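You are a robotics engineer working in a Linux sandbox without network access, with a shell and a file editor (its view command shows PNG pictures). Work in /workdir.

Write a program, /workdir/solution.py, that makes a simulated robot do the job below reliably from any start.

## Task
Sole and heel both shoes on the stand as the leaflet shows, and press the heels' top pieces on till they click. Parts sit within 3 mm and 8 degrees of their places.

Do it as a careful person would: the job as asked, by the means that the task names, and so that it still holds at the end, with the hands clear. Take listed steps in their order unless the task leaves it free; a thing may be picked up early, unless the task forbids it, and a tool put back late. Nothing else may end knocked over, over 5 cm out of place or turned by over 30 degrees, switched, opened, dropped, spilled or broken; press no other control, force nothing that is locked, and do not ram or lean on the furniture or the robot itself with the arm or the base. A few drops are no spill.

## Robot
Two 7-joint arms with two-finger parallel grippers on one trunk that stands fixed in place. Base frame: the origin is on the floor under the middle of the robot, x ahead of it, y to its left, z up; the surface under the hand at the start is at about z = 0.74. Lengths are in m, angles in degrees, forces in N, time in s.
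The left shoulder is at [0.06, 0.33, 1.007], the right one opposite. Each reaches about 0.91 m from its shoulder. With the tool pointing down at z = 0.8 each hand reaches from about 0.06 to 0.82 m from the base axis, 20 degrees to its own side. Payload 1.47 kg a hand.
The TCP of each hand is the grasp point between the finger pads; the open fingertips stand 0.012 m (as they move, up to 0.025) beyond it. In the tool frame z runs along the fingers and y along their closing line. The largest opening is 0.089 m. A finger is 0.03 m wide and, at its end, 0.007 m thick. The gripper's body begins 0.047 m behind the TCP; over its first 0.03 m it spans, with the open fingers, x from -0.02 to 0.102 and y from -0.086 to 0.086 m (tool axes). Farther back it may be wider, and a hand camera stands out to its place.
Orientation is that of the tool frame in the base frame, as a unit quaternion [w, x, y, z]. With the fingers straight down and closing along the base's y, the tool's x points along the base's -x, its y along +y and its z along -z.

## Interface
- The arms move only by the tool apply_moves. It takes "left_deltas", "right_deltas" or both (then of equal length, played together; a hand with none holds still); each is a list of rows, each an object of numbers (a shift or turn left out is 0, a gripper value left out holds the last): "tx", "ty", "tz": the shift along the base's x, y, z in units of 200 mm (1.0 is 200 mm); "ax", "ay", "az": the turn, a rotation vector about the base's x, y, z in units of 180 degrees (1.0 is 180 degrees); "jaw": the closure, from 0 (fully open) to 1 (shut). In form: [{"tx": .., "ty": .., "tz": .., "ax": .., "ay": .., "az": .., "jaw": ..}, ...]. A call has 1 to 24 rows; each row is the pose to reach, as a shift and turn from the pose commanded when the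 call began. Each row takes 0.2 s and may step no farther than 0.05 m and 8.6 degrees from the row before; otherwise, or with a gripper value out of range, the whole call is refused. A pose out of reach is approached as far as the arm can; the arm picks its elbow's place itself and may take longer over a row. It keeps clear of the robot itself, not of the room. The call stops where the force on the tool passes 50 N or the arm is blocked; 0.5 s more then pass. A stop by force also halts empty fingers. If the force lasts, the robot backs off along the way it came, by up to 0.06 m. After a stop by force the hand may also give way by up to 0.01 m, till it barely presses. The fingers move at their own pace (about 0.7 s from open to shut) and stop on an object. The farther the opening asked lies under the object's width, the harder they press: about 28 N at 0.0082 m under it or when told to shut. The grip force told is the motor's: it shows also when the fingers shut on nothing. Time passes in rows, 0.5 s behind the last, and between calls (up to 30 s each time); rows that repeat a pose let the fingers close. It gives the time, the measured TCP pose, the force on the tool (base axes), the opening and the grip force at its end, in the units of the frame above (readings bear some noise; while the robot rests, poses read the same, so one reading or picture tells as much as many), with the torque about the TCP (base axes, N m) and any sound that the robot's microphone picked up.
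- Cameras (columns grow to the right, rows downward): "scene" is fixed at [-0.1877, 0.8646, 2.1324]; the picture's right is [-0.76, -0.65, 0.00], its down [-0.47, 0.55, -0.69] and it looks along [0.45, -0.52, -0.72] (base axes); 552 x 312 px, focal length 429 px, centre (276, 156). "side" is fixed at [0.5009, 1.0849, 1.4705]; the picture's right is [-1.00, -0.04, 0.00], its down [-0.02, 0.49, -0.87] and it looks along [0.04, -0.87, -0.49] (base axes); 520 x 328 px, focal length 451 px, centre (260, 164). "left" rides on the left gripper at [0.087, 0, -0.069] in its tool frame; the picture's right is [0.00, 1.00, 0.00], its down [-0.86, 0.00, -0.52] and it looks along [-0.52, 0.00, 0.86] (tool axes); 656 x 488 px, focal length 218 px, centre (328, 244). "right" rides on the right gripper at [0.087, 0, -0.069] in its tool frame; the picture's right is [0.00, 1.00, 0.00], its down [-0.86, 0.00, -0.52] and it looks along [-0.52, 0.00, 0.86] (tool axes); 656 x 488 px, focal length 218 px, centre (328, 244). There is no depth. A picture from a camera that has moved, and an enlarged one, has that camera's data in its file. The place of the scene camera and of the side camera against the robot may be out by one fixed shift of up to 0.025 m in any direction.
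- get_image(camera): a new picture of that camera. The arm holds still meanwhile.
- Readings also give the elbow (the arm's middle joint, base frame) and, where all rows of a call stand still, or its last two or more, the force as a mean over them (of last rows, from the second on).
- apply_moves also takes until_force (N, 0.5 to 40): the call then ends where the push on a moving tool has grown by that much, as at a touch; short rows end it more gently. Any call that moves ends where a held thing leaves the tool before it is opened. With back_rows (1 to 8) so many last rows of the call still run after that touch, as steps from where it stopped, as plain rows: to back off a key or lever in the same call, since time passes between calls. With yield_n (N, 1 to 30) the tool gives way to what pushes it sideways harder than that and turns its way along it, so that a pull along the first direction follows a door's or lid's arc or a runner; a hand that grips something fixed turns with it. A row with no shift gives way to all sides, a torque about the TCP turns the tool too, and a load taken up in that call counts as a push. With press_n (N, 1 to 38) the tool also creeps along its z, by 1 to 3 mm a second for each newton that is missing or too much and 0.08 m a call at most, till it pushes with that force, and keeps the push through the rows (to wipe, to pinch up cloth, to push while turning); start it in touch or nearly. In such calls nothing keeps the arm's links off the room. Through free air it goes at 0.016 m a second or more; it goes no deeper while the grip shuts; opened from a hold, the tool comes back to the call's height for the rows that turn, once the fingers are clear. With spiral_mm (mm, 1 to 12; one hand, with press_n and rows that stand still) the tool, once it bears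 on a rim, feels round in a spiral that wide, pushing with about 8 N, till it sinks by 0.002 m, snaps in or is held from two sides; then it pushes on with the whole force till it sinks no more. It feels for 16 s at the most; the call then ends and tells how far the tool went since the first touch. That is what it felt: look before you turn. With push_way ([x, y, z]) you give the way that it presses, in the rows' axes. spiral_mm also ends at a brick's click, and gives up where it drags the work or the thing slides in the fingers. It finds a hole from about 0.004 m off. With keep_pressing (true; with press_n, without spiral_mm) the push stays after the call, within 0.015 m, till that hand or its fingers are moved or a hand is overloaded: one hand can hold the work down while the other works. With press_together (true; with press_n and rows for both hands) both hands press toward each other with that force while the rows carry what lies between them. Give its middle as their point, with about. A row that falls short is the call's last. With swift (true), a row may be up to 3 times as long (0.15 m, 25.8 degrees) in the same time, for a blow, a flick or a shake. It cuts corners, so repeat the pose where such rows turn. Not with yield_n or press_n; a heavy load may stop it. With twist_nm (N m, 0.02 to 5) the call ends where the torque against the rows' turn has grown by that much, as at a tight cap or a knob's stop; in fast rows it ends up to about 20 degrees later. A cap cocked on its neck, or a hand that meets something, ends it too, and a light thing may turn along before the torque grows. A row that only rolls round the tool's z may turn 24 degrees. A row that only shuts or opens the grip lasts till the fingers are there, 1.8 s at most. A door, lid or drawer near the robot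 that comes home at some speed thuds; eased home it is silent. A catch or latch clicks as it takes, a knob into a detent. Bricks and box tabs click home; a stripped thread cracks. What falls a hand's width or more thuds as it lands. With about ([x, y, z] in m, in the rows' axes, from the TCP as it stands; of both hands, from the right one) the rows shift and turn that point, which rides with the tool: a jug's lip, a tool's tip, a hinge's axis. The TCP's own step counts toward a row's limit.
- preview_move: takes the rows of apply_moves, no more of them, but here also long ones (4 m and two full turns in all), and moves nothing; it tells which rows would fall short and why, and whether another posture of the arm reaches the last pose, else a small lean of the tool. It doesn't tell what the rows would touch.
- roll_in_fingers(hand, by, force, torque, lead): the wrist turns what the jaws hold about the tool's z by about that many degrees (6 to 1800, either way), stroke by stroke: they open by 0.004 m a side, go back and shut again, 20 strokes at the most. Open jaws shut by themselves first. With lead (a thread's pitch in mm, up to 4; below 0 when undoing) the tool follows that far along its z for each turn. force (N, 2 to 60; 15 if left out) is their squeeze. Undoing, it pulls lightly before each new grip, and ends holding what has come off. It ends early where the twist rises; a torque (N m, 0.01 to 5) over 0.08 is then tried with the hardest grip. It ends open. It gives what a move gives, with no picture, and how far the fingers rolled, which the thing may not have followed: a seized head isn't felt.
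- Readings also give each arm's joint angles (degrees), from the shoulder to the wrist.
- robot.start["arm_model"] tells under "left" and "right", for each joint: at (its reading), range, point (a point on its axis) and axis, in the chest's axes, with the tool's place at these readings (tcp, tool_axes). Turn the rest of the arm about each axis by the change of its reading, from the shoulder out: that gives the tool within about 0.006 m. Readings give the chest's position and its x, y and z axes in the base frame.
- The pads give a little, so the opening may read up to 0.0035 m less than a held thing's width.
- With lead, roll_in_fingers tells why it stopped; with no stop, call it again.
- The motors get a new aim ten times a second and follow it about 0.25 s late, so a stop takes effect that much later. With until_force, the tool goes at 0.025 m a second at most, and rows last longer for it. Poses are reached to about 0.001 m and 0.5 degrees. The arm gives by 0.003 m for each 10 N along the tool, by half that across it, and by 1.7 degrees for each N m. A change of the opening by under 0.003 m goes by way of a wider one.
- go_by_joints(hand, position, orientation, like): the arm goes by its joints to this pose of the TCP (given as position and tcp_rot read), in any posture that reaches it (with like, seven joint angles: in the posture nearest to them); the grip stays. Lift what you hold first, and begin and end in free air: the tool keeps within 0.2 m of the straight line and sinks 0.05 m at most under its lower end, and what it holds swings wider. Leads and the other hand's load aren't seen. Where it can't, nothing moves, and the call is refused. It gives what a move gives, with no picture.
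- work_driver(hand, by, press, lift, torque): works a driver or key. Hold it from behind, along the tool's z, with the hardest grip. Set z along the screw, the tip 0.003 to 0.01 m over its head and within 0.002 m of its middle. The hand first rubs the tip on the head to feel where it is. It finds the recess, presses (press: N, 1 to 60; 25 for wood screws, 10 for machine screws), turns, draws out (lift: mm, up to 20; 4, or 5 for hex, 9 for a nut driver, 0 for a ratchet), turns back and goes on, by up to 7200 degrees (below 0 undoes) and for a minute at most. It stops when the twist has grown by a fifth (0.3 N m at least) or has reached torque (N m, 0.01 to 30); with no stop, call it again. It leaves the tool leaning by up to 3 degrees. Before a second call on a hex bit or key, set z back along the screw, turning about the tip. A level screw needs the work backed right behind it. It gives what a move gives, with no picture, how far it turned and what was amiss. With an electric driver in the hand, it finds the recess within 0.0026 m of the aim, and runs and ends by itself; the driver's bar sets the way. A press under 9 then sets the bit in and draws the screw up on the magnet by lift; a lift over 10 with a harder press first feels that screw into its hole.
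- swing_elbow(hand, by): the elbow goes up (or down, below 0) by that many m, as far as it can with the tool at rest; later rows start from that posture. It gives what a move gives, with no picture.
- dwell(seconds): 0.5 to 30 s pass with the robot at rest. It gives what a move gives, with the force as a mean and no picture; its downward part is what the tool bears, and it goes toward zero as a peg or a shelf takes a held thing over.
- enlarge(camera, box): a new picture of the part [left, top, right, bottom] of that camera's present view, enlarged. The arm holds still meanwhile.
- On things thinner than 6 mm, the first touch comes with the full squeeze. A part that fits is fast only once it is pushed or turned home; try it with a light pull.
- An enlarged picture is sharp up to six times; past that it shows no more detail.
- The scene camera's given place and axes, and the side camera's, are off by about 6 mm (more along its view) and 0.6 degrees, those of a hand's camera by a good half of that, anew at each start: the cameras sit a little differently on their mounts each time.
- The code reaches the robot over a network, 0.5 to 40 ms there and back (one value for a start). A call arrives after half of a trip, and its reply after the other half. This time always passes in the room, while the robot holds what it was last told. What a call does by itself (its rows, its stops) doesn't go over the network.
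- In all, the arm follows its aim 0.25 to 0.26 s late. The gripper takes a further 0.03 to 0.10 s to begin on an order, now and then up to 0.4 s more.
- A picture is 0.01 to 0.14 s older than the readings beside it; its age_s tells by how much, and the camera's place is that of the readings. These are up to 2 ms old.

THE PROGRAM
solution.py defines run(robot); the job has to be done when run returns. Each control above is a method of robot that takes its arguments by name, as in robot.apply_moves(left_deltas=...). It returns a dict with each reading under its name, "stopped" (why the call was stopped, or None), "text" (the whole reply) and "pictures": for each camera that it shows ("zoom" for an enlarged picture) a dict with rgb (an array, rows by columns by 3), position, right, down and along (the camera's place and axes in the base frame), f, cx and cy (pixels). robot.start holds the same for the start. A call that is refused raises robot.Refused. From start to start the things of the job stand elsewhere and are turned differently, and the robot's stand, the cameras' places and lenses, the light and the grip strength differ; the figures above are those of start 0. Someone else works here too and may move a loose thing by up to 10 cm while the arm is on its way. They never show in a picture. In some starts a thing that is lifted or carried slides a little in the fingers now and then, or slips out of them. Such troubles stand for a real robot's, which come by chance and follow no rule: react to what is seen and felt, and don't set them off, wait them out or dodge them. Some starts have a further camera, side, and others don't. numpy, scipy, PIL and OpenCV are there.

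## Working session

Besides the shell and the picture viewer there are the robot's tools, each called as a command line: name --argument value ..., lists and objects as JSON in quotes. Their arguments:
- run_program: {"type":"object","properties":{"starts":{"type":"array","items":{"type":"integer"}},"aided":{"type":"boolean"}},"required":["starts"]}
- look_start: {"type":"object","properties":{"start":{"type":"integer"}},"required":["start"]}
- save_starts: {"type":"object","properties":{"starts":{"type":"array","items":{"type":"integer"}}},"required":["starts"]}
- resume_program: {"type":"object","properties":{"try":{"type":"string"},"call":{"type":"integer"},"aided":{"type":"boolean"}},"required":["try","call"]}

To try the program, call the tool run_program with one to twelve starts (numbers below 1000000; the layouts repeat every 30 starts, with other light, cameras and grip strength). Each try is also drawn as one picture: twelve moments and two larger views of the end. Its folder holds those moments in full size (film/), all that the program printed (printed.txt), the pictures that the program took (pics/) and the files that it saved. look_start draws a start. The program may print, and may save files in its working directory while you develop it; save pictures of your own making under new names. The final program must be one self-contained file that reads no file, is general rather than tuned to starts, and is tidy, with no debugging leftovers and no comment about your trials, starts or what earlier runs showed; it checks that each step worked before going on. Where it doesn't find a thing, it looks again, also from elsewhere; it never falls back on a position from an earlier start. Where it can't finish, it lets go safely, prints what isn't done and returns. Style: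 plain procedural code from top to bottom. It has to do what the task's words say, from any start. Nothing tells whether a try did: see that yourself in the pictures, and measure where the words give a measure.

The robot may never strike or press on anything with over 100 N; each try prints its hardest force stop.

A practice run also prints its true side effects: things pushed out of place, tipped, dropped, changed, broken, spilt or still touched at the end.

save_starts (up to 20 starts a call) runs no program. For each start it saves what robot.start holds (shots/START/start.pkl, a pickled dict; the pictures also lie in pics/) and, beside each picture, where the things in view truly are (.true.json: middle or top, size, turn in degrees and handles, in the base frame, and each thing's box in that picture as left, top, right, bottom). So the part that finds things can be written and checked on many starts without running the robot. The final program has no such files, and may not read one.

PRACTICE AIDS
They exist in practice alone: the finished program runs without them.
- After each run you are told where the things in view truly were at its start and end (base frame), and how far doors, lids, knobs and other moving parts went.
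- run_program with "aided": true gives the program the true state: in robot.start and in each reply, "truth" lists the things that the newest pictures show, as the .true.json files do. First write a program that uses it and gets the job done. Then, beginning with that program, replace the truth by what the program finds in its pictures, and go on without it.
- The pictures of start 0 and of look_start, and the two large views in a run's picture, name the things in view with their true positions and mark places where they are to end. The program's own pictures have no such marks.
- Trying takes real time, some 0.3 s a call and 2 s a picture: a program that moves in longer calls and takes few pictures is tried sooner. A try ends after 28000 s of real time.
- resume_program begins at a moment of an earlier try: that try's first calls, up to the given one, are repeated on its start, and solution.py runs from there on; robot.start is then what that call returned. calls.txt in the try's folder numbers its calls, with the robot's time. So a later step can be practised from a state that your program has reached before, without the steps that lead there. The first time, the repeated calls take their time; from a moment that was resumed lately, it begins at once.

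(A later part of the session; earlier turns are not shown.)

run_program --starts '[6]'

```text
start 6: the program ran to its end; ended at 66 s after 49 calls; force stops 0; side effects: none; picture: runs/010_start6/film.png
truly, at the start (base frame, m): blue shank middle [0.708, -0.517, 0.757], turned -10.0 degrees; right-foot cork filler middle [0.598, -0.499, 0.757], turned -10.0 degrees; right-foot treaded outsole middle [0.635, -0.319, 0.758], turned -10.0 degrees; cream heel lift middle [0.662, -0.427, 0.758], turned -10.0 degrees; brown heel lift middle [0.501, -0.4, 0.758], turned -10.0 degrees; orange heel lift middle [0.745, -0.442, 0.758], turned -10.0 degrees; red heel lift middle [0.584, -0.414, 0.758], turned -10.0 degrees; blue shank middle [0.793, 0.328, 0.757], turned 5.0 degrees; left-foot cork filler middle [0.682, 0.318, 0.757], turned 5.0 degrees; left-foot treaded outsole middle [0.705, 0.136, 0.758], turned 5.0 degrees; cream heel lift middle [0.659, 0.234, 0.758], turned 5.0 degrees; brown heel lift middle [0.823, 0.249, 0.758], turned 5.0 degrees; orange heel lift middle [0.579, 0.226, 0.758], turned 5.0 degrees; red heel lift middle [0.743, 0.242, 0.758], turned 5.0 degrees; black heel top piece middle [0.493, -0.48, 0.759], turned -10.0 degrees; black heel top piece middle [0.576, 0.308, 0.759], turned 5.0 degrees
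truly, at the end (base frame, m): blue shank middle [0.708, -0.517, 0.757], turned -10.0 degrees; right-foot cork filler middle [0.598, -0.499, 0.757], turned -10.0 degrees; right-foot treaded outsole middle [0.635, -0.319, 0.758], turned -10.0 degrees; cream heel lift middle [0.662, -0.427, 0.758], turned -10.0 degrees; brown heel lift middle [0.501, -0.4, 0.758], turned -10.0 degrees; orange heel lift middle [0.745, -0.442, 0.758], turned -10.0 degrees; red heel lift middle [0.584, -0.414, 0.758], turned -10.0 degrees; blue shank middle [0.793, 0.328, 0.757], turned 5.0 degrees; left-foot cork filler middle [0.682, 0.318, 0.757], turned 5.0 degrees; left-foot treaded outsole middle [0.705, 0.136, 0.758], turned 5.0 degrees; cream heel lift middle [0.659, 0.234, 0.758], turned 5.0 degrees; brown heel lift middle [0.823, 0.249, 0.758], turned 5.0 degrees; orange heel lift middle [0.579, 0.226, 0.758], turned 5.0 degrees; red heel lift middle [0.743, 0.242, 0.758], turned 5.0 degrees; black heel top piece middle [0.493, -0.48, 0.759], turned -10.0 degrees; black heel top piece middle [0.576, 0.308, 0.759], turned 5.0 degrees
dw  27.8 [ 1.1 -0.7 -0.8] [0.17 0.29 0.48] [24.5, 36.4, 14.6, 68.9, -19.6, 64.2, 41.8] [0.0, 0.5, -0.1]
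  dw  28.9 [ 1.1 -0.7 -0.8] [0.17 0.29 0.48] [24.5, 36.4, 14.6, 68.9, -19.6, 64.2, 41.8] [0.2, -0.4, -0.7]
d (0, 0, -0.02)
move  30.2 [-0.7 -1.   0.4] [ 0.01 -0.07 -0.11] [24.3, 36.6, 14.4, 71.6, -19.5, 61.5, 42.9] [1.1, -0.5, 0.3]
  dw  31.2 [-0.7 -1.1  0.5] [ 0.01 -0.07 -0.11] [24.3, 36.6, 14.4, 71.6, -19.5, 61.6, 42.9] [0.0, 0.5, -0.2]
  dw  32.2 [-0.7 -1.1  0.5] [ 0.01 -0.07 -0.11] [24.3, 36.6, 14.4, 71.6, -19.5, 61.6, 42.9] [0.9, -0.4, 0.0]
d (0, 0, 0)
move  33.5 [ 0.9  0.5 -0.7] [ 0.03 -0.05 -0.23] [24.4, 36.3, 14.5, 69.0, -19.0, 64.3, 42.0] [-0.2, 0.3, 0.3]
  dw  34.5 [ 0.9  0.6 -1.1] [ 0.01 -0.07 -0.11] [24.4, 36.3, 14.5, 69.0, -19.0, 64.3, 42.0] [0.0, 0.7, 0.0]
  dw  35.5 [ 0.9  0.6 -1. ] [ 0.01 -0.07 -0.11] [24.4, 36.3, 14.5, 69.0, -19.0, 64.3, 42.0] [0.5, -0.3, -0.3]
d (0.001, 0, 0)
move  36.6 [-0.4  0.5  0.2] [ 0.01 -0.07 -0.11] [24.4, 36.3, 14.5, 68.8, -19.0, 64.5, 42.0] [1.0, 0.1, 0.2]
  dw  37.6 [-0.4  0.6  0.1] [ 0.01 -0.07 -0.11] [24.4, 36.3, 14.5, 68.8, -19.0, 64.5, 42.0] [-0.4, -0.2, -0.7]
  dw  38.7 [-0.4  0.6  0.1] [ 0.01 -0.07 -0.11] [24.4, 36.3, 14.5, 68.8, -19.0, 64.5, 42.0] [-0.1, -0.6, -0.4]
d (0, -0.0005, 0)
move  39.8 [-0.3 -1.1  0.1] [-0.26  0.06  0.2 ] [24.4, 36.1, 14.6, 69.2, -19.0, 64.0, 41.8] [-1.0, -0.3, 0.3]
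  dw  40.8 [-0.1 -1.   0.3] [-0.26  0.06  0.2 ] [24.4, 36.1, 14.6, 69.2, -19.0, 64.0, 41.8] [0.2, 0.6, -0.1]
  dw  41.8 [-0.1 -1.   0.3] [-0.26  0.06  0.2 ] [24.4, 36.1, 14.6, 69.2, -19.0, 64.0, 41.8] [0.5, 0.7, 0.4]
stopped in row 3 (left hand): the force on the tool changed by as much as was asked; the commanded pose now lies on the row's line, as far along as the tool got
touch 0.0 0 0.0001 [0.6, 0.5013, 0.7644] [-1.0, -0.1, 1.4] 0.024258639865002145
[0.6, 0.5013, 0.7644] [0.5, 0.7, -0.1]
stopped in row 2 (left hand): the force on the tool changed by as much as was asked; the commanded pose now lies on the row's line, as far along as the tool got
touch 0.06 0 0.0601 [0.5991, 0.4999, 0.7613] [0.5, 0.8, 0.4] 0.02083306010855534
[0.5991, 0.5, 0.7613] [-0.1, -0.5, 0.2]
stopped in row 2 (left hand): the force on the tool changed by as much as was asked; the commanded pose now lies on the row's line, as far along as the tool got
touch 0.06 20 0.0601 [0.601, 0.5012, 0.7651] [1.1, -0.3, -0.4] 0.02083306010855534
[0.6011, 0.5011, 0.7651] [0.3, 0.7, 0.9]
[0.6574 0.5001 0.8741] [0.65739627 0.50023376 0.87440841 1.        ]
```

```bash
cd /workdir && ls -la . src runs && cat mk.sh && cat src/a_vision.py
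```

```text
.:
total 128
drwxr-xr-x  8 agent agent  4096 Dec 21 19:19 .
drwxr-xr-x 22 root  root   4096 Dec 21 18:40 ..
-rw-r--r--  1 agent agent  3236 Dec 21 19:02 ba0.py
-rw-r--r--  1 agent agent  2811 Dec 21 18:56 base.py
-rw-r--r--  1 agent agent   184 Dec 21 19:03 c6.npy
-rw-r--r--  1 agent agent  1448 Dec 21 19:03 g1.py
-rw-r--r--  1 agent agent   473 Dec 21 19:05 g2.py
-rw-r--r--  1 agent agent  6244 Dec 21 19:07 g3.py
-rw-r--r--  1 agent agent   389 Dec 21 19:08 g4.py
-rw-r--r--  1 agent agent  1733 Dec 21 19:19 lg.py
-rw-r--r--  1 agent agent   138 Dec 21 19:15 mk.sh
-rw-r--r--  1 agent agent   504 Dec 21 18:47 mont.py
drwxr-xr-x  2 agent agent  4096 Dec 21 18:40 pics
drwxr-xr-x 10 agent agent  4096 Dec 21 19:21 runs
drwxr-xr-x 32 agent agent  4096 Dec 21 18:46 shots
-rw-r--r--  1 agent agent 35717 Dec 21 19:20 solution.py
drwxr-xr-x  2 agent agent  4096 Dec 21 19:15 src
drwxr-xr-x  3 agent agent  4096 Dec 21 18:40 start0
-rw-r--r--  1 agent agent  2001 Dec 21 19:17 t1.py
-rw-r--r--  1 agent agent  1018 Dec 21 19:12 t2.py
-rw-r--r--  1 agent agent   552 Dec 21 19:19 t3.py
-rw-r--r--  1 agent agent   406 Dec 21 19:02 tl.py
drwxr-xr-x  2 agent agent  4096 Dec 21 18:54 v

runs:
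total 40
drwxr-xr-x 10 agent agent 4096 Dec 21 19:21 .
drwxr-xr-x  8 agent agent 4096 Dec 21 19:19 ..
drwxr-xr-x  3 agent agent 4096 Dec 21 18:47 003_start6
drwxr-xr-x  4 agent agent 4096 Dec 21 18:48 004_start6
drwxr-xr-x  4 agent agent 4096 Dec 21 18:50 005_start6
drwxr-xr-x  4 agent agent 4096 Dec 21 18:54 006_start6
drwxr-xr-x  4 agent agent 4096 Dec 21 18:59 007_start6
drwxr-xr-x  4 agent agent 4096 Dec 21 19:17 008_start6
drwxr-xr-x  4 agent agent 4096 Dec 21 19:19 009_start6
drwxr-xr-x  4 agent agent 4096 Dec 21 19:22 010_start6

src:
total 48
drwxr-xr-x 2 agent agent  4096 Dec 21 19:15 .
drwxr-xr-x 8 agent agent  4096 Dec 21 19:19 ..
-rw-r--r-- 1 agent agent 18442 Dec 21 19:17 a_vision.py
-rw-r--r-- 1 agent agent 15830 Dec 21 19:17 b_robot.py
-rw-r--r-- 1 agent agent  1587 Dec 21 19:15 z_dev.py
cd /workdir; cat src/a_vision.py src/b_robot.py src/z_dev.py > solution.py; python3 -c "import ast;ast.parse(open('solution.py').read())"
"""Sole and heel two shoes: shank, cork filler, outsole, four heel lifts and a top piece on each.

Each hand works on the shoe and the tray of its own side. Things are found by fitting their
outlines to the hand camera's pictures. Poses are 4 x 4 matrices; lengths are in m, angles in
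degrees. A thing's frame lies in its top face, with x toward the toe and z up.
"""
import cv2
import numpy as np
from scipy.interpolate import CubicSpline
from scipy.spatial import cKDTree
from scipy.spatial.transform import Rotation

MM = 0.001
HANDS = ("left", "right")
STEPS = ("shank", "cork filler", "outsole", "cream lift", "brown lift", "orange lift", "red lift",
         "top piece")

# The right shoe in mm, from the middle between its heel pins; the left one is its mirror image.
SOLE = [(-36.8, 0.0), (-34.6, -11.4), (-25.2, -23.1), (-13.0, -28.9), (1.0, -30.9), (21.0, -29.5),
        (43.0, -26.4), (63.0, -24.7), (81.0, -27.8), (98.9, -34.1), (117.0, -40.7), (135.0, -44.3),
        (151.0, -42.6), (169.3, -36.7), (187.9, -26.6), (200.7, -15.9), (205.9, -7.9), (207.0, -1.2),
        (204.3, 6.3), (195.5, 15.9), (179.6, 26.9), (161.2, 35.9), (143.0, 41.6), (125.0, 43.7),
        (106.9, 41.7), (84.9, 37.7), (60.9, 33.9), (35.0, 32.2), (9.0, 31.6), (-11.0, 29.2),
        (-25.2, 23.1), (-34.3, 12.0)]
PINS = [(-12.0, 0.0), (12.0, 0.0)]
PEGS = [(45.0, 4.0), (99.0, 4.0)]
HOLE_RADIUS = 3.1
PIN_HEIGHT = 0.050
RECESS_DEPTH = 0.006
SHOE_HEIGHT = 0.131
TABLE_Z = 0.74

FULL_OPENING = 0.089
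EASY_STRETCH = 0.62
# Places from which to look over the table: x, and y toward the hand's own side.
SURVEYS = ((0.50, 0.22), (0.52, 0.40), (0.50, 0.08), (0.38, 0.25), (0.62, 0.30))
# Views of the shoe that calibrate a camera: the tool's yaw, lean and roll, and its distance.
CALIBRATION_VIEWS = ((0, 32, 0, 0.14), (55, 18, 0, 0.13), (0, 5, 0, 0.12), (-55, 18, 0, 0.13), (0, 20, 0, 0.22))

# Colours of the top faces as log(red / green), log(blue / green), and their usual brightness.
COLOURS = {"shoe": (0.45, -0.58, 0.0), "shank": (-0.27, 0.36, -0.3), "cork filler": (0.32, -0.66, 0.1),
           "outsole": (0.10, -0.03, -0.7), "cream lift": (0.09, -0.28, 0.5),
           "brown lift": (0.38, -0.20, -0.6), "orange lift": (0.58, -0.85, 0.1),
           "red lift": (0.90, -0.08, -0.4), "top piece": (0.03, -0.02, -0.8)}


# ---------------------------------------------------------------- poses

def pose(position=(0, 0, 0), yaw=0.0, pitch=0.0, roll=0.0):
    matrix = np.eye(4)
    matrix[:3, :3] = Rotation.from_euler("ZYX", [yaw, pitch, roll], degrees=True).as_matrix()
    matrix[:3, 3] = position
    return matrix


def nudged(matrix, change):
    """The pose shifted by change[:3] and turned by change[3:] (radians), both in its own axes."""
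    step = np.eye(4)
    step[:3, :3] = Rotation.from_rotvec(change[3:]).as_matrix()
    step[:3, 3] = change[:3]
    return matrix @ step


def difference(first, second):
    """The change that nudged() needs to get from the first pose to the second."""
    step = np.linalg.inv(first) @ second
    return np.r_[step[:3, 3], Rotation.from_matrix(step[:3, :3]).as_rotvec()]


def shifted(matrix, x=0.0, y=0.0, z=0.0):
    return pose((x, y, z)) @ matrix


def carry(matrix, points):
    return points @ matrix[:3, :3].T + matrix[:3, 3]


def yaw_of(matrix):
    return np.degrees(np.arctan2(matrix[1, 0], matrix[0, 0]))


def slope_of(matrix):
    return np.degrees(np.arccos(np.clip(matrix[2, 2], -1, 1)))


# ---------------------------------------------------------------- shapes

def arc(x, y, radius, start, end):
    angles = np.radians(np.linspace(start, end, 60))
    return np.c_[x + radius * np.cos(angles), y + radius * np.sin(angles)]


def walk(polygon, step):
    """Evenly spaced points round an anticlockwise polygon, with outward normals; corners left out."""
    ring = np.vstack([polygon, polygon[:1]])
    length = np.r_[0, np.cumsum(np.linalg.norm(np.diff(ring, axis=0), axis=1))]
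    places = np.linspace(0, length[-1], int(length[-1] / step), endpoint=False)
    before, points, after = (np.c_[tuple(np.interp((places + d) % length[-1], length, c) for c in ring.T)]
                             for d in (-0.8, 0, 0.8))
    chord = after - before
    span = np.linalg.norm(chord, axis=1)
    smooth = span > 1.58
    return points[smooth], (np.c_[chord[:, 1], -chord[:, 0]] / span[:, None])[smooth]


def sole_outline(inset=0.0, rear=-np.inf):
    """The sole's outline, drawn in by inset and cut off square at x = rear."""
    knots = np.array(SOLE + SOLE[:1])
    length = np.r_[0, np.cumsum(np.linalg.norm(np.diff(knots, axis=0), axis=1))]
    rim = CubicSpline(length, knots, bc_type="periodic")(np.arange(0, length[-1], 0.2))
    points, normals = walk(rim, 0.2)
    points = points - inset * normals
    return points[(cKDTree(rim).query(points)[0] > inset - 0.02) & (points[:, 0] >= rear)]


def heel_outline(layer):
    radius, rear = 30.0 - 1.25 * layer, -35.4 + 1.75 * layer
    return np.vstack([[(27.0, -radius), (27.0, radius)], arc(rear + radius, 0, radius, 90, 270)])


def shank_outline():
    return np.vstack([arc(104.5, 5, 6.5, 0, 90), arc(39.5, 5, 6.5, 90, 180),
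                      arc(39.5, 3, 6.5, 180, 270), arc(104.5, 3, 6.5, 270, 360)])


def make_shape(name, hand, outline, openings, grip, top, thickness):
    """A flat thing. Its frame lies at the grip point, which is seated at the height top (all mm)."""
    def local(points, origin=grip):
        return np.c_[(points - origin) * (1, -1 if hand == "left" else 1), np.zeros(len(points))]

    def within(polygon, points):
        ring = polygon.astype(np.float32)
        return np.array([cv2.pointPolygonTest(ring, (float(x), float(y)), True) for x, y in points])

    step = 3.0 if np.ptp(outline[:, 0]) > 100 else 1.5
    loops = [walk(outline, step)]
    for opening in openings:
        points, normals = walk(opening, min(step, np.ptp(opening[:, 0]) / 4))
        loops.append((points, -normals))
    grid = np.mgrid[-40:210:step * 2, -45:45:step * 1.5].reshape(2, -1).T
    grid = grid[within(outline, grid) > 2.5]
    for opening in openings:
        grid = grid[within(opening, grid) < -2.5]
    rim = local(loops[0][0]) * MM
    return {"name": name, "rim": rim, "thickness": thickness * MM,
            "points": local(np.vstack([loop[0] for loop in loops])) * MM,
            "normals": local(np.vstack([loop[1] for loop in loops]), 0),
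            "face": local(grid) * MM,
            "seat": pose((local(np.array([grip]), 0)[0] + (0, 0, top)) * MM)}


def make_shapes(hand):
    def holes(centres):
        return [arc(x, y, HOLE_RADIUS, 0, 354) for x, y in centres]

    table = [("shoe", sole_outline(), [sole_outline(14.65, 30.2)], (0, 0), 0, 6),
             ("shank", shank_outline(), holes(PEGS), (72, 4), 0, 6),
             ("cork filler", sole_outline(15.85, 114.2), [], (134, 0), 0, 6),
             ("outsole", sole_outline(), holes(PINS + PEGS), (58, 4.4), 8, 8),
             ("top piece", heel_outline(4), [], (2, 0), 53, 9)]
    table += [(name, heel_outline(layer), holes(PINS), (2, 0), 17 + 9 * layer, 9)
              for layer, name in enumerate(STEPS[3:7])]
    return {row[0]: make_shape(row[0], hand, *row[1:]) for row in table}


# ---------------------------------------------------------------- pictures

def fingertip_reach(opening):
    """How far the fingertips stand beyond the TCP; they swing forward as they close."""
    return np.sqrt(0.055 ** 2 - (opening / 2 - 0.009) ** 2) - 0.030


def camera_of(picture):
    camera = np.eye(4)
    axes = np.column_stack([picture["right"], picture["down"], picture["along"]])
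    camera[:3, :3] = Rotation.from_matrix(axes).as_matrix()
    camera[:3, 3] = picture["position"]
    return camera


def make_view(picture, camera_on_tool, opening):
    camera = camera_of(picture)
    return {"image": cv2.GaussianBlur(np.asarray(picture["rgb"], np.float32), (0, 0), 0.8),
            "camera": camera, "f": picture["f"], "centre": np.array([picture["cx"], picture["cy"]]) - 0.5,
            "tool": camera @ np.linalg.inv(camera_on_tool), "opening": opening}


def project(view, mount, points):
    """Pixels and depths of points, for a camera that sits off its given place by mount."""
    seen = carry(np.linalg.inv(nudged(view["camera"], mount)), points)
    depth = np.maximum(seen[..., 2], 1e-3)
    return view["centre"] + view["f"] * seen[..., :2] / depth[..., None], depth


def in_sight(view, mount, points):
    """Which points are in the picture and not hidden by the hand's own fingers or body."""
    pixels, _ = project(view, mount, points)
    clear = ((pixels > 4) & (pixels < np.array(view["image"].shape[1::-1]) - 5)).all(-1)
    to_tool = np.linalg.inv(view["tool"])
    eye = (to_tool @ nudged(view["camera"], mount))[:3, 3]
    rays = carry(to_tool, points) - eye + 1e-12
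    half, tip = view["opening"] / 2, fingertip_reach(view["opening"])
    boxes = [((-0.04, -0.09, -0.10), (0.04, 0.09, -0.050))]
    for side in (1, -1):
        boxes += [((-0.016, side * (half - MM), tip - 0.045), (0.016, side * (half + 0.011), tip + MM)),
                  ((-0.016, side * (half - MM), -0.06), (0.016, side * (half + 0.035), tip - 0.035))]
    for corner, opposite in boxes:
        first, second = (corner - eye) / rays, (opposite - eye) / rays
        enter, leave = np.minimum(first, second).max(-1), np.maximum(first, second).min(-1)
        clear &= (enter > leave) | (enter > 1) | (leave < 0)
    return clear


def sample(image, pixels):
    pixels = np.atleast_3d(pixels.T).T.astype(np.float32)
    return cv2.remap(image, pixels[..., 0], pixels[..., 1], cv2.INTER_LINEAR, borderMode=cv2.BORDER_REPLICATE)


def tint(rgb):
    """log(red / green), log(blue / green) and log(brightness)."""
    logs = np.log(rgb + 8.0)
    return np.stack([logs[..., 0] - logs[..., 1], logs[..., 2] - logs[..., 1],
                     np.log(rgb.mean(-1) + 8.0) - np.log(110.0)], -1)


def face_tint(view, mount, shape, placed):
    points = carry(placed, shape["face"])
    points = points[in_sight(view, mount, points)]
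    if len(points) < 5:
        return None
    return np.median(tint(sample(view["image"], project(view, mount, points)[0])).reshape(-1, 3), axis=0)


def colour_misfit(tints, name):
    """About 1 at the limit of what light and camera can make of this thing's colour."""
    return np.linalg.norm((tints - COLOURS[name]) / (0.22, 0.28, 0.9), axis=-1)


# ---------------------------------------------------------------- fitting outlines

def find_edges(view, mount, shape, placed, reach):
    """Looks across the outline, as far as reach, for the edge of the thing's top face.

    Gives the outline's points that are in sight, the edge's pixel and normal at each of them,
    the metres per pixel there, and a weight that is 0 where no edge was seen.
    """
    inside = face_tint(view, mount, shape, placed)
    shown = in_sight(view, mount, carry(placed, shape["points"]))
    if inside is None or shown.sum() < 10:
        return None
    points, normals = shape["points"][shown], shape["normals"][shown]
    pixels, depth = project(view, mount, carry(placed, points))
    ahead, outward = (project(view, mount, carry(placed, points + 1e-4 * way))[0] - pixels
                      for way in (np.cross((0, 0, 1), normals), normals))
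    ahead /= np.linalg.norm(ahead, axis=1)[:, None] + 1e-12
    across = np.c_[ahead[:, 1], -ahead[:, 0]]
    across *= np.sign((across * outward).sum(1))[:, None]
    scale = depth / view["f"]
    span = np.maximum(reach / scale, 2.0)
    step = max(0.5, np.median(span) / 25)
    inset = int(np.ceil(max(2.5, 1.5 * view["f"] / 218, 2 * step) / step))
    count = int(np.median(span) * 1.2 / step) + inset + 2
    offsets = np.arange(-count, count + 1) * step
    lines = pixels[:, None] + offsets[None, :, None] * across[:, None]
    image = view["image"] if step < 1 else cv2.GaussianBlur(view["image"], (0, 0), 0.7 * step)
    profile = sum(sample(image, lines + d * ahead[:, None]) for d in (-1.5, 0, 1.5)) / 3
    change = np.linalg.norm(np.gradient(profile, axis=1), axis=2)
    behind, beyond = np.roll(profile, inset, axis=1), np.roll(profile, -inset, axis=1)
    contrast = np.linalg.norm(np.log((behind + 15) / (beyond + 15)), axis=2)
    alike = np.exp(-0.5 * (((tint(behind) - inside) / (0.14, 0.18, 0.35)) ** 2).sum(2))
    steepest = cv2.dilate(change, np.ones((1, 2 * inset + 1)))
    merit = np.minimum(contrast / 0.3, 1) * (change / (steepest + 1e-6)) ** 2 * alike
    merit *= (change >= np.roll(change, 1, axis=1)) & (change > np.roll(change, -1, axis=1))
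    merit[:, :inset] = merit[:, -inset:] = 0
    merit *= np.abs(offsets) < 1.2 * span[:, None]
    best = (merit * np.exp(-(offsets / span[:, None]) ** 2)).argmax(1).clip(1, 2 * count - 1)
    rows = np.arange(len(best))
    low, peak, high = (change[rows, best + d] for d in (-1, 0, 1))
    fine = np.clip(0.5 * (high - low) / np.maximum(2 * peak - low - high, 1e-6), -0.5, 0.5)
    weight = np.where(merit[rows, best] > 0.15, merit[rows, best], 0)
    # A side wall seen as a thin strip blurs into the edge.
    foot = project(view, mount, carry(placed, points - (0, 0, shape["thickness"])))[0]
    wall = ((foot - pixels) * across).sum(1)
    weight *= np.where(wall < 0.2, 1, np.where(wall < 2 * inset * step, 0.05, 0.5))
    return points, pixels + (offsets[best] + fine * step)[:, None] * across, across, scale, weight


def misses(view, mount, placed, edges):
    points, found, across, scale, _ = edges
    return ((project(view, mount, carry(placed, points))[0] - found) * across).sum(1) * scale


def fit(views, mount, shape, placed, reaches, leeway=(20, 20, 20, 10, 10, 30), calibrate=False):
    """Moves the pose, and with calibrate the camera's mount too, till the outline meets the edges.

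    leeway is how far the first pose may be off (mm, degrees). Gives the pose, the mount and, for
    each view, the share of the outline in sight that lies on an edge.
    """
    first = placed
    units = np.tile(np.repeat([MM, np.radians(1)], 3), 2)
    sigma = np.r_[leeway, 4, 4, 4, 0.5, 0.5, 0.5] * units
    free = 12 if calibrate else 6
    for reach in reaches:
        seen = [(view, find_edges(view, mount, shape, placed, reach * MM)) for view in views]
        seen = [(view, edges) for view, edges in seen if edges is not None]
        if not seen:
            break
        weight = np.concatenate([edges[4] for _, edges in seen])
        noise = max(0.15, reach / 4) * MM

        def errors(change):
            return np.concatenate([misses(view, mount + change[6:], nudged(placed, change[:6]), edges)
                                   for view, edges in seen])

        start = errors(np.zeros(12))
        slopes = np.column_stack([(errors(1e-5 * unit) - start) / 1e-5 for unit in np.eye(12)[:free]])
        drift, change = np.r_[difference(first, placed), mount][:free], np.zeros(12)
        for _ in range(6):
            trust = weight / (1 + ((start + slopes @ change[:free]) / noise) ** 2) / (4 * noise) ** 2
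            change[:free] = -np.linalg.solve((slopes.T * trust) @ slopes + np.diag(sigma[:free] ** -2),
                                             (slopes.T * trust) @ start + drift / sigma[:free] ** 2)
        placed, mount = nudged(placed, change[:6]), mount + change[6:]
    return placed, mount, [agreement(view, mount, shape, placed) for view in views]


def agreement(view, mount, shape, placed):
    edges = find_edges(view, mount, shape, placed, MM)
    if edges is None or len(edges[0]) < 0.35 * len(shape["points"]):
        return 0.0
    near = np.abs(misses(view, mount, placed, edges)) < np.maximum(0.4 * MM, 0.7 * edges[3])
    return float(np.mean(near & (edges[4] > 0)))


def candidates(view, mount, shape, height, centre, radius):
    """The likeliest level poses of the thing at this height, from its colour and outline."""
    cell = max(1.5 * MM, radius / 170)
    extent = np.abs(shape["rim"]).max() * 1.1
    ticks = np.arange(-radius - extent, radius + extent, cell)
    ground = np.dstack(np.meshgrid(centre[0] + ticks, centre[1] + ticks) + (np.full((len(ticks),) * 2, height),))
    clear = in_sight(view, mount, ground)
    pixels, depth = project(view, mount, ground)
    blur = max(0.4 * cell * view["f"] / np.median(depth[clear]), 0.3) if clear.any() else 1
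    plan = sample(cv2.GaussianBlur(view["image"], (0, 0), blur), pixels)
    match = np.exp(-colour_misfit(tint(plan), shape["name"]) ** 4).astype(np.float32) * clear
    logs = cv2.GaussianBlur(np.log(plan + 15), (0, 0), 0.8)
    along_y, along_x = np.gradient(logs, axis=(0, 1))
    edge = [np.linalg.norm(along_x * np.cos(a) + along_y * np.sin(a), axis=2) for a in np.arange(12) * np.pi / 12]
    strongest = np.max(edge, axis=0)
    edge = np.array([cv2.dilate(np.minimum(e / 0.15, 1) * (e / (strongest + 1e-6)) ** 6 * clear, np.ones((2, 2)))
                     for e in edge])
    middle = shape["face"].mean(0) if shape["name"] == "shoe" else np.zeros(3)
    probe = 13 if shape["name"] == "shoe" else 5
    allowed = (cv2.blur(match, (probe, probe)) > 0.4) & (np.abs(ticks) < radius) & (np.abs(ticks) < radius)[:, None]
    rows, columns = np.nonzero(allowed[::2, ::2])
    if not len(rows):
        return []
    spots = (rows * len(ticks) + columns) * 2
    every = max(1, len(shape["rim"]) // 60)
    rim, normals = shape["rim"][::every], shape["normals"][:len(shape["rim"]):every]
    face = shape["face"][::max(1, len(shape["face"]) // 30)]
    yaws = np.arange(-180, 180, 3 if extent > 0.1 else 6)
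    scores = []
    for yaw in yaws:
        turn = pose(yaw=yaw)
        ways = carry(turn, normals)
        layer = np.round(np.arctan2(ways[:, 1], ways[:, 0]) / np.pi * 12).astype(int) % 12
        on_rim, on_face = (np.round(carry(turn, p)[:, :2] / cell).astype(int) @ (1, len(ticks)) for p in (rim, face))
        scores.append(edge.ravel()[spots[:, None] + on_rim + layer * match.size].mean(1)
                      * match.ravel()[spots[:, None] + on_face].mean(1))
    scores, places, found = np.array(scores), ground.reshape(-1, 3)[spots], []
    while len(found) < 4 and scores.max() > 0.2:
        turn, spot = np.unravel_index(scores.argmax(), scores.shape)
        found.append((pose(places[spot], yaws[turn]), scores.max()))
        similar = np.abs((yaws - yaws[turn] + 180) % 360 - 180) < 30
        scores[np.ix_(similar, np.linalg.norm(places - places[spot], axis=1) < 0.015)] = 0
    return found
```

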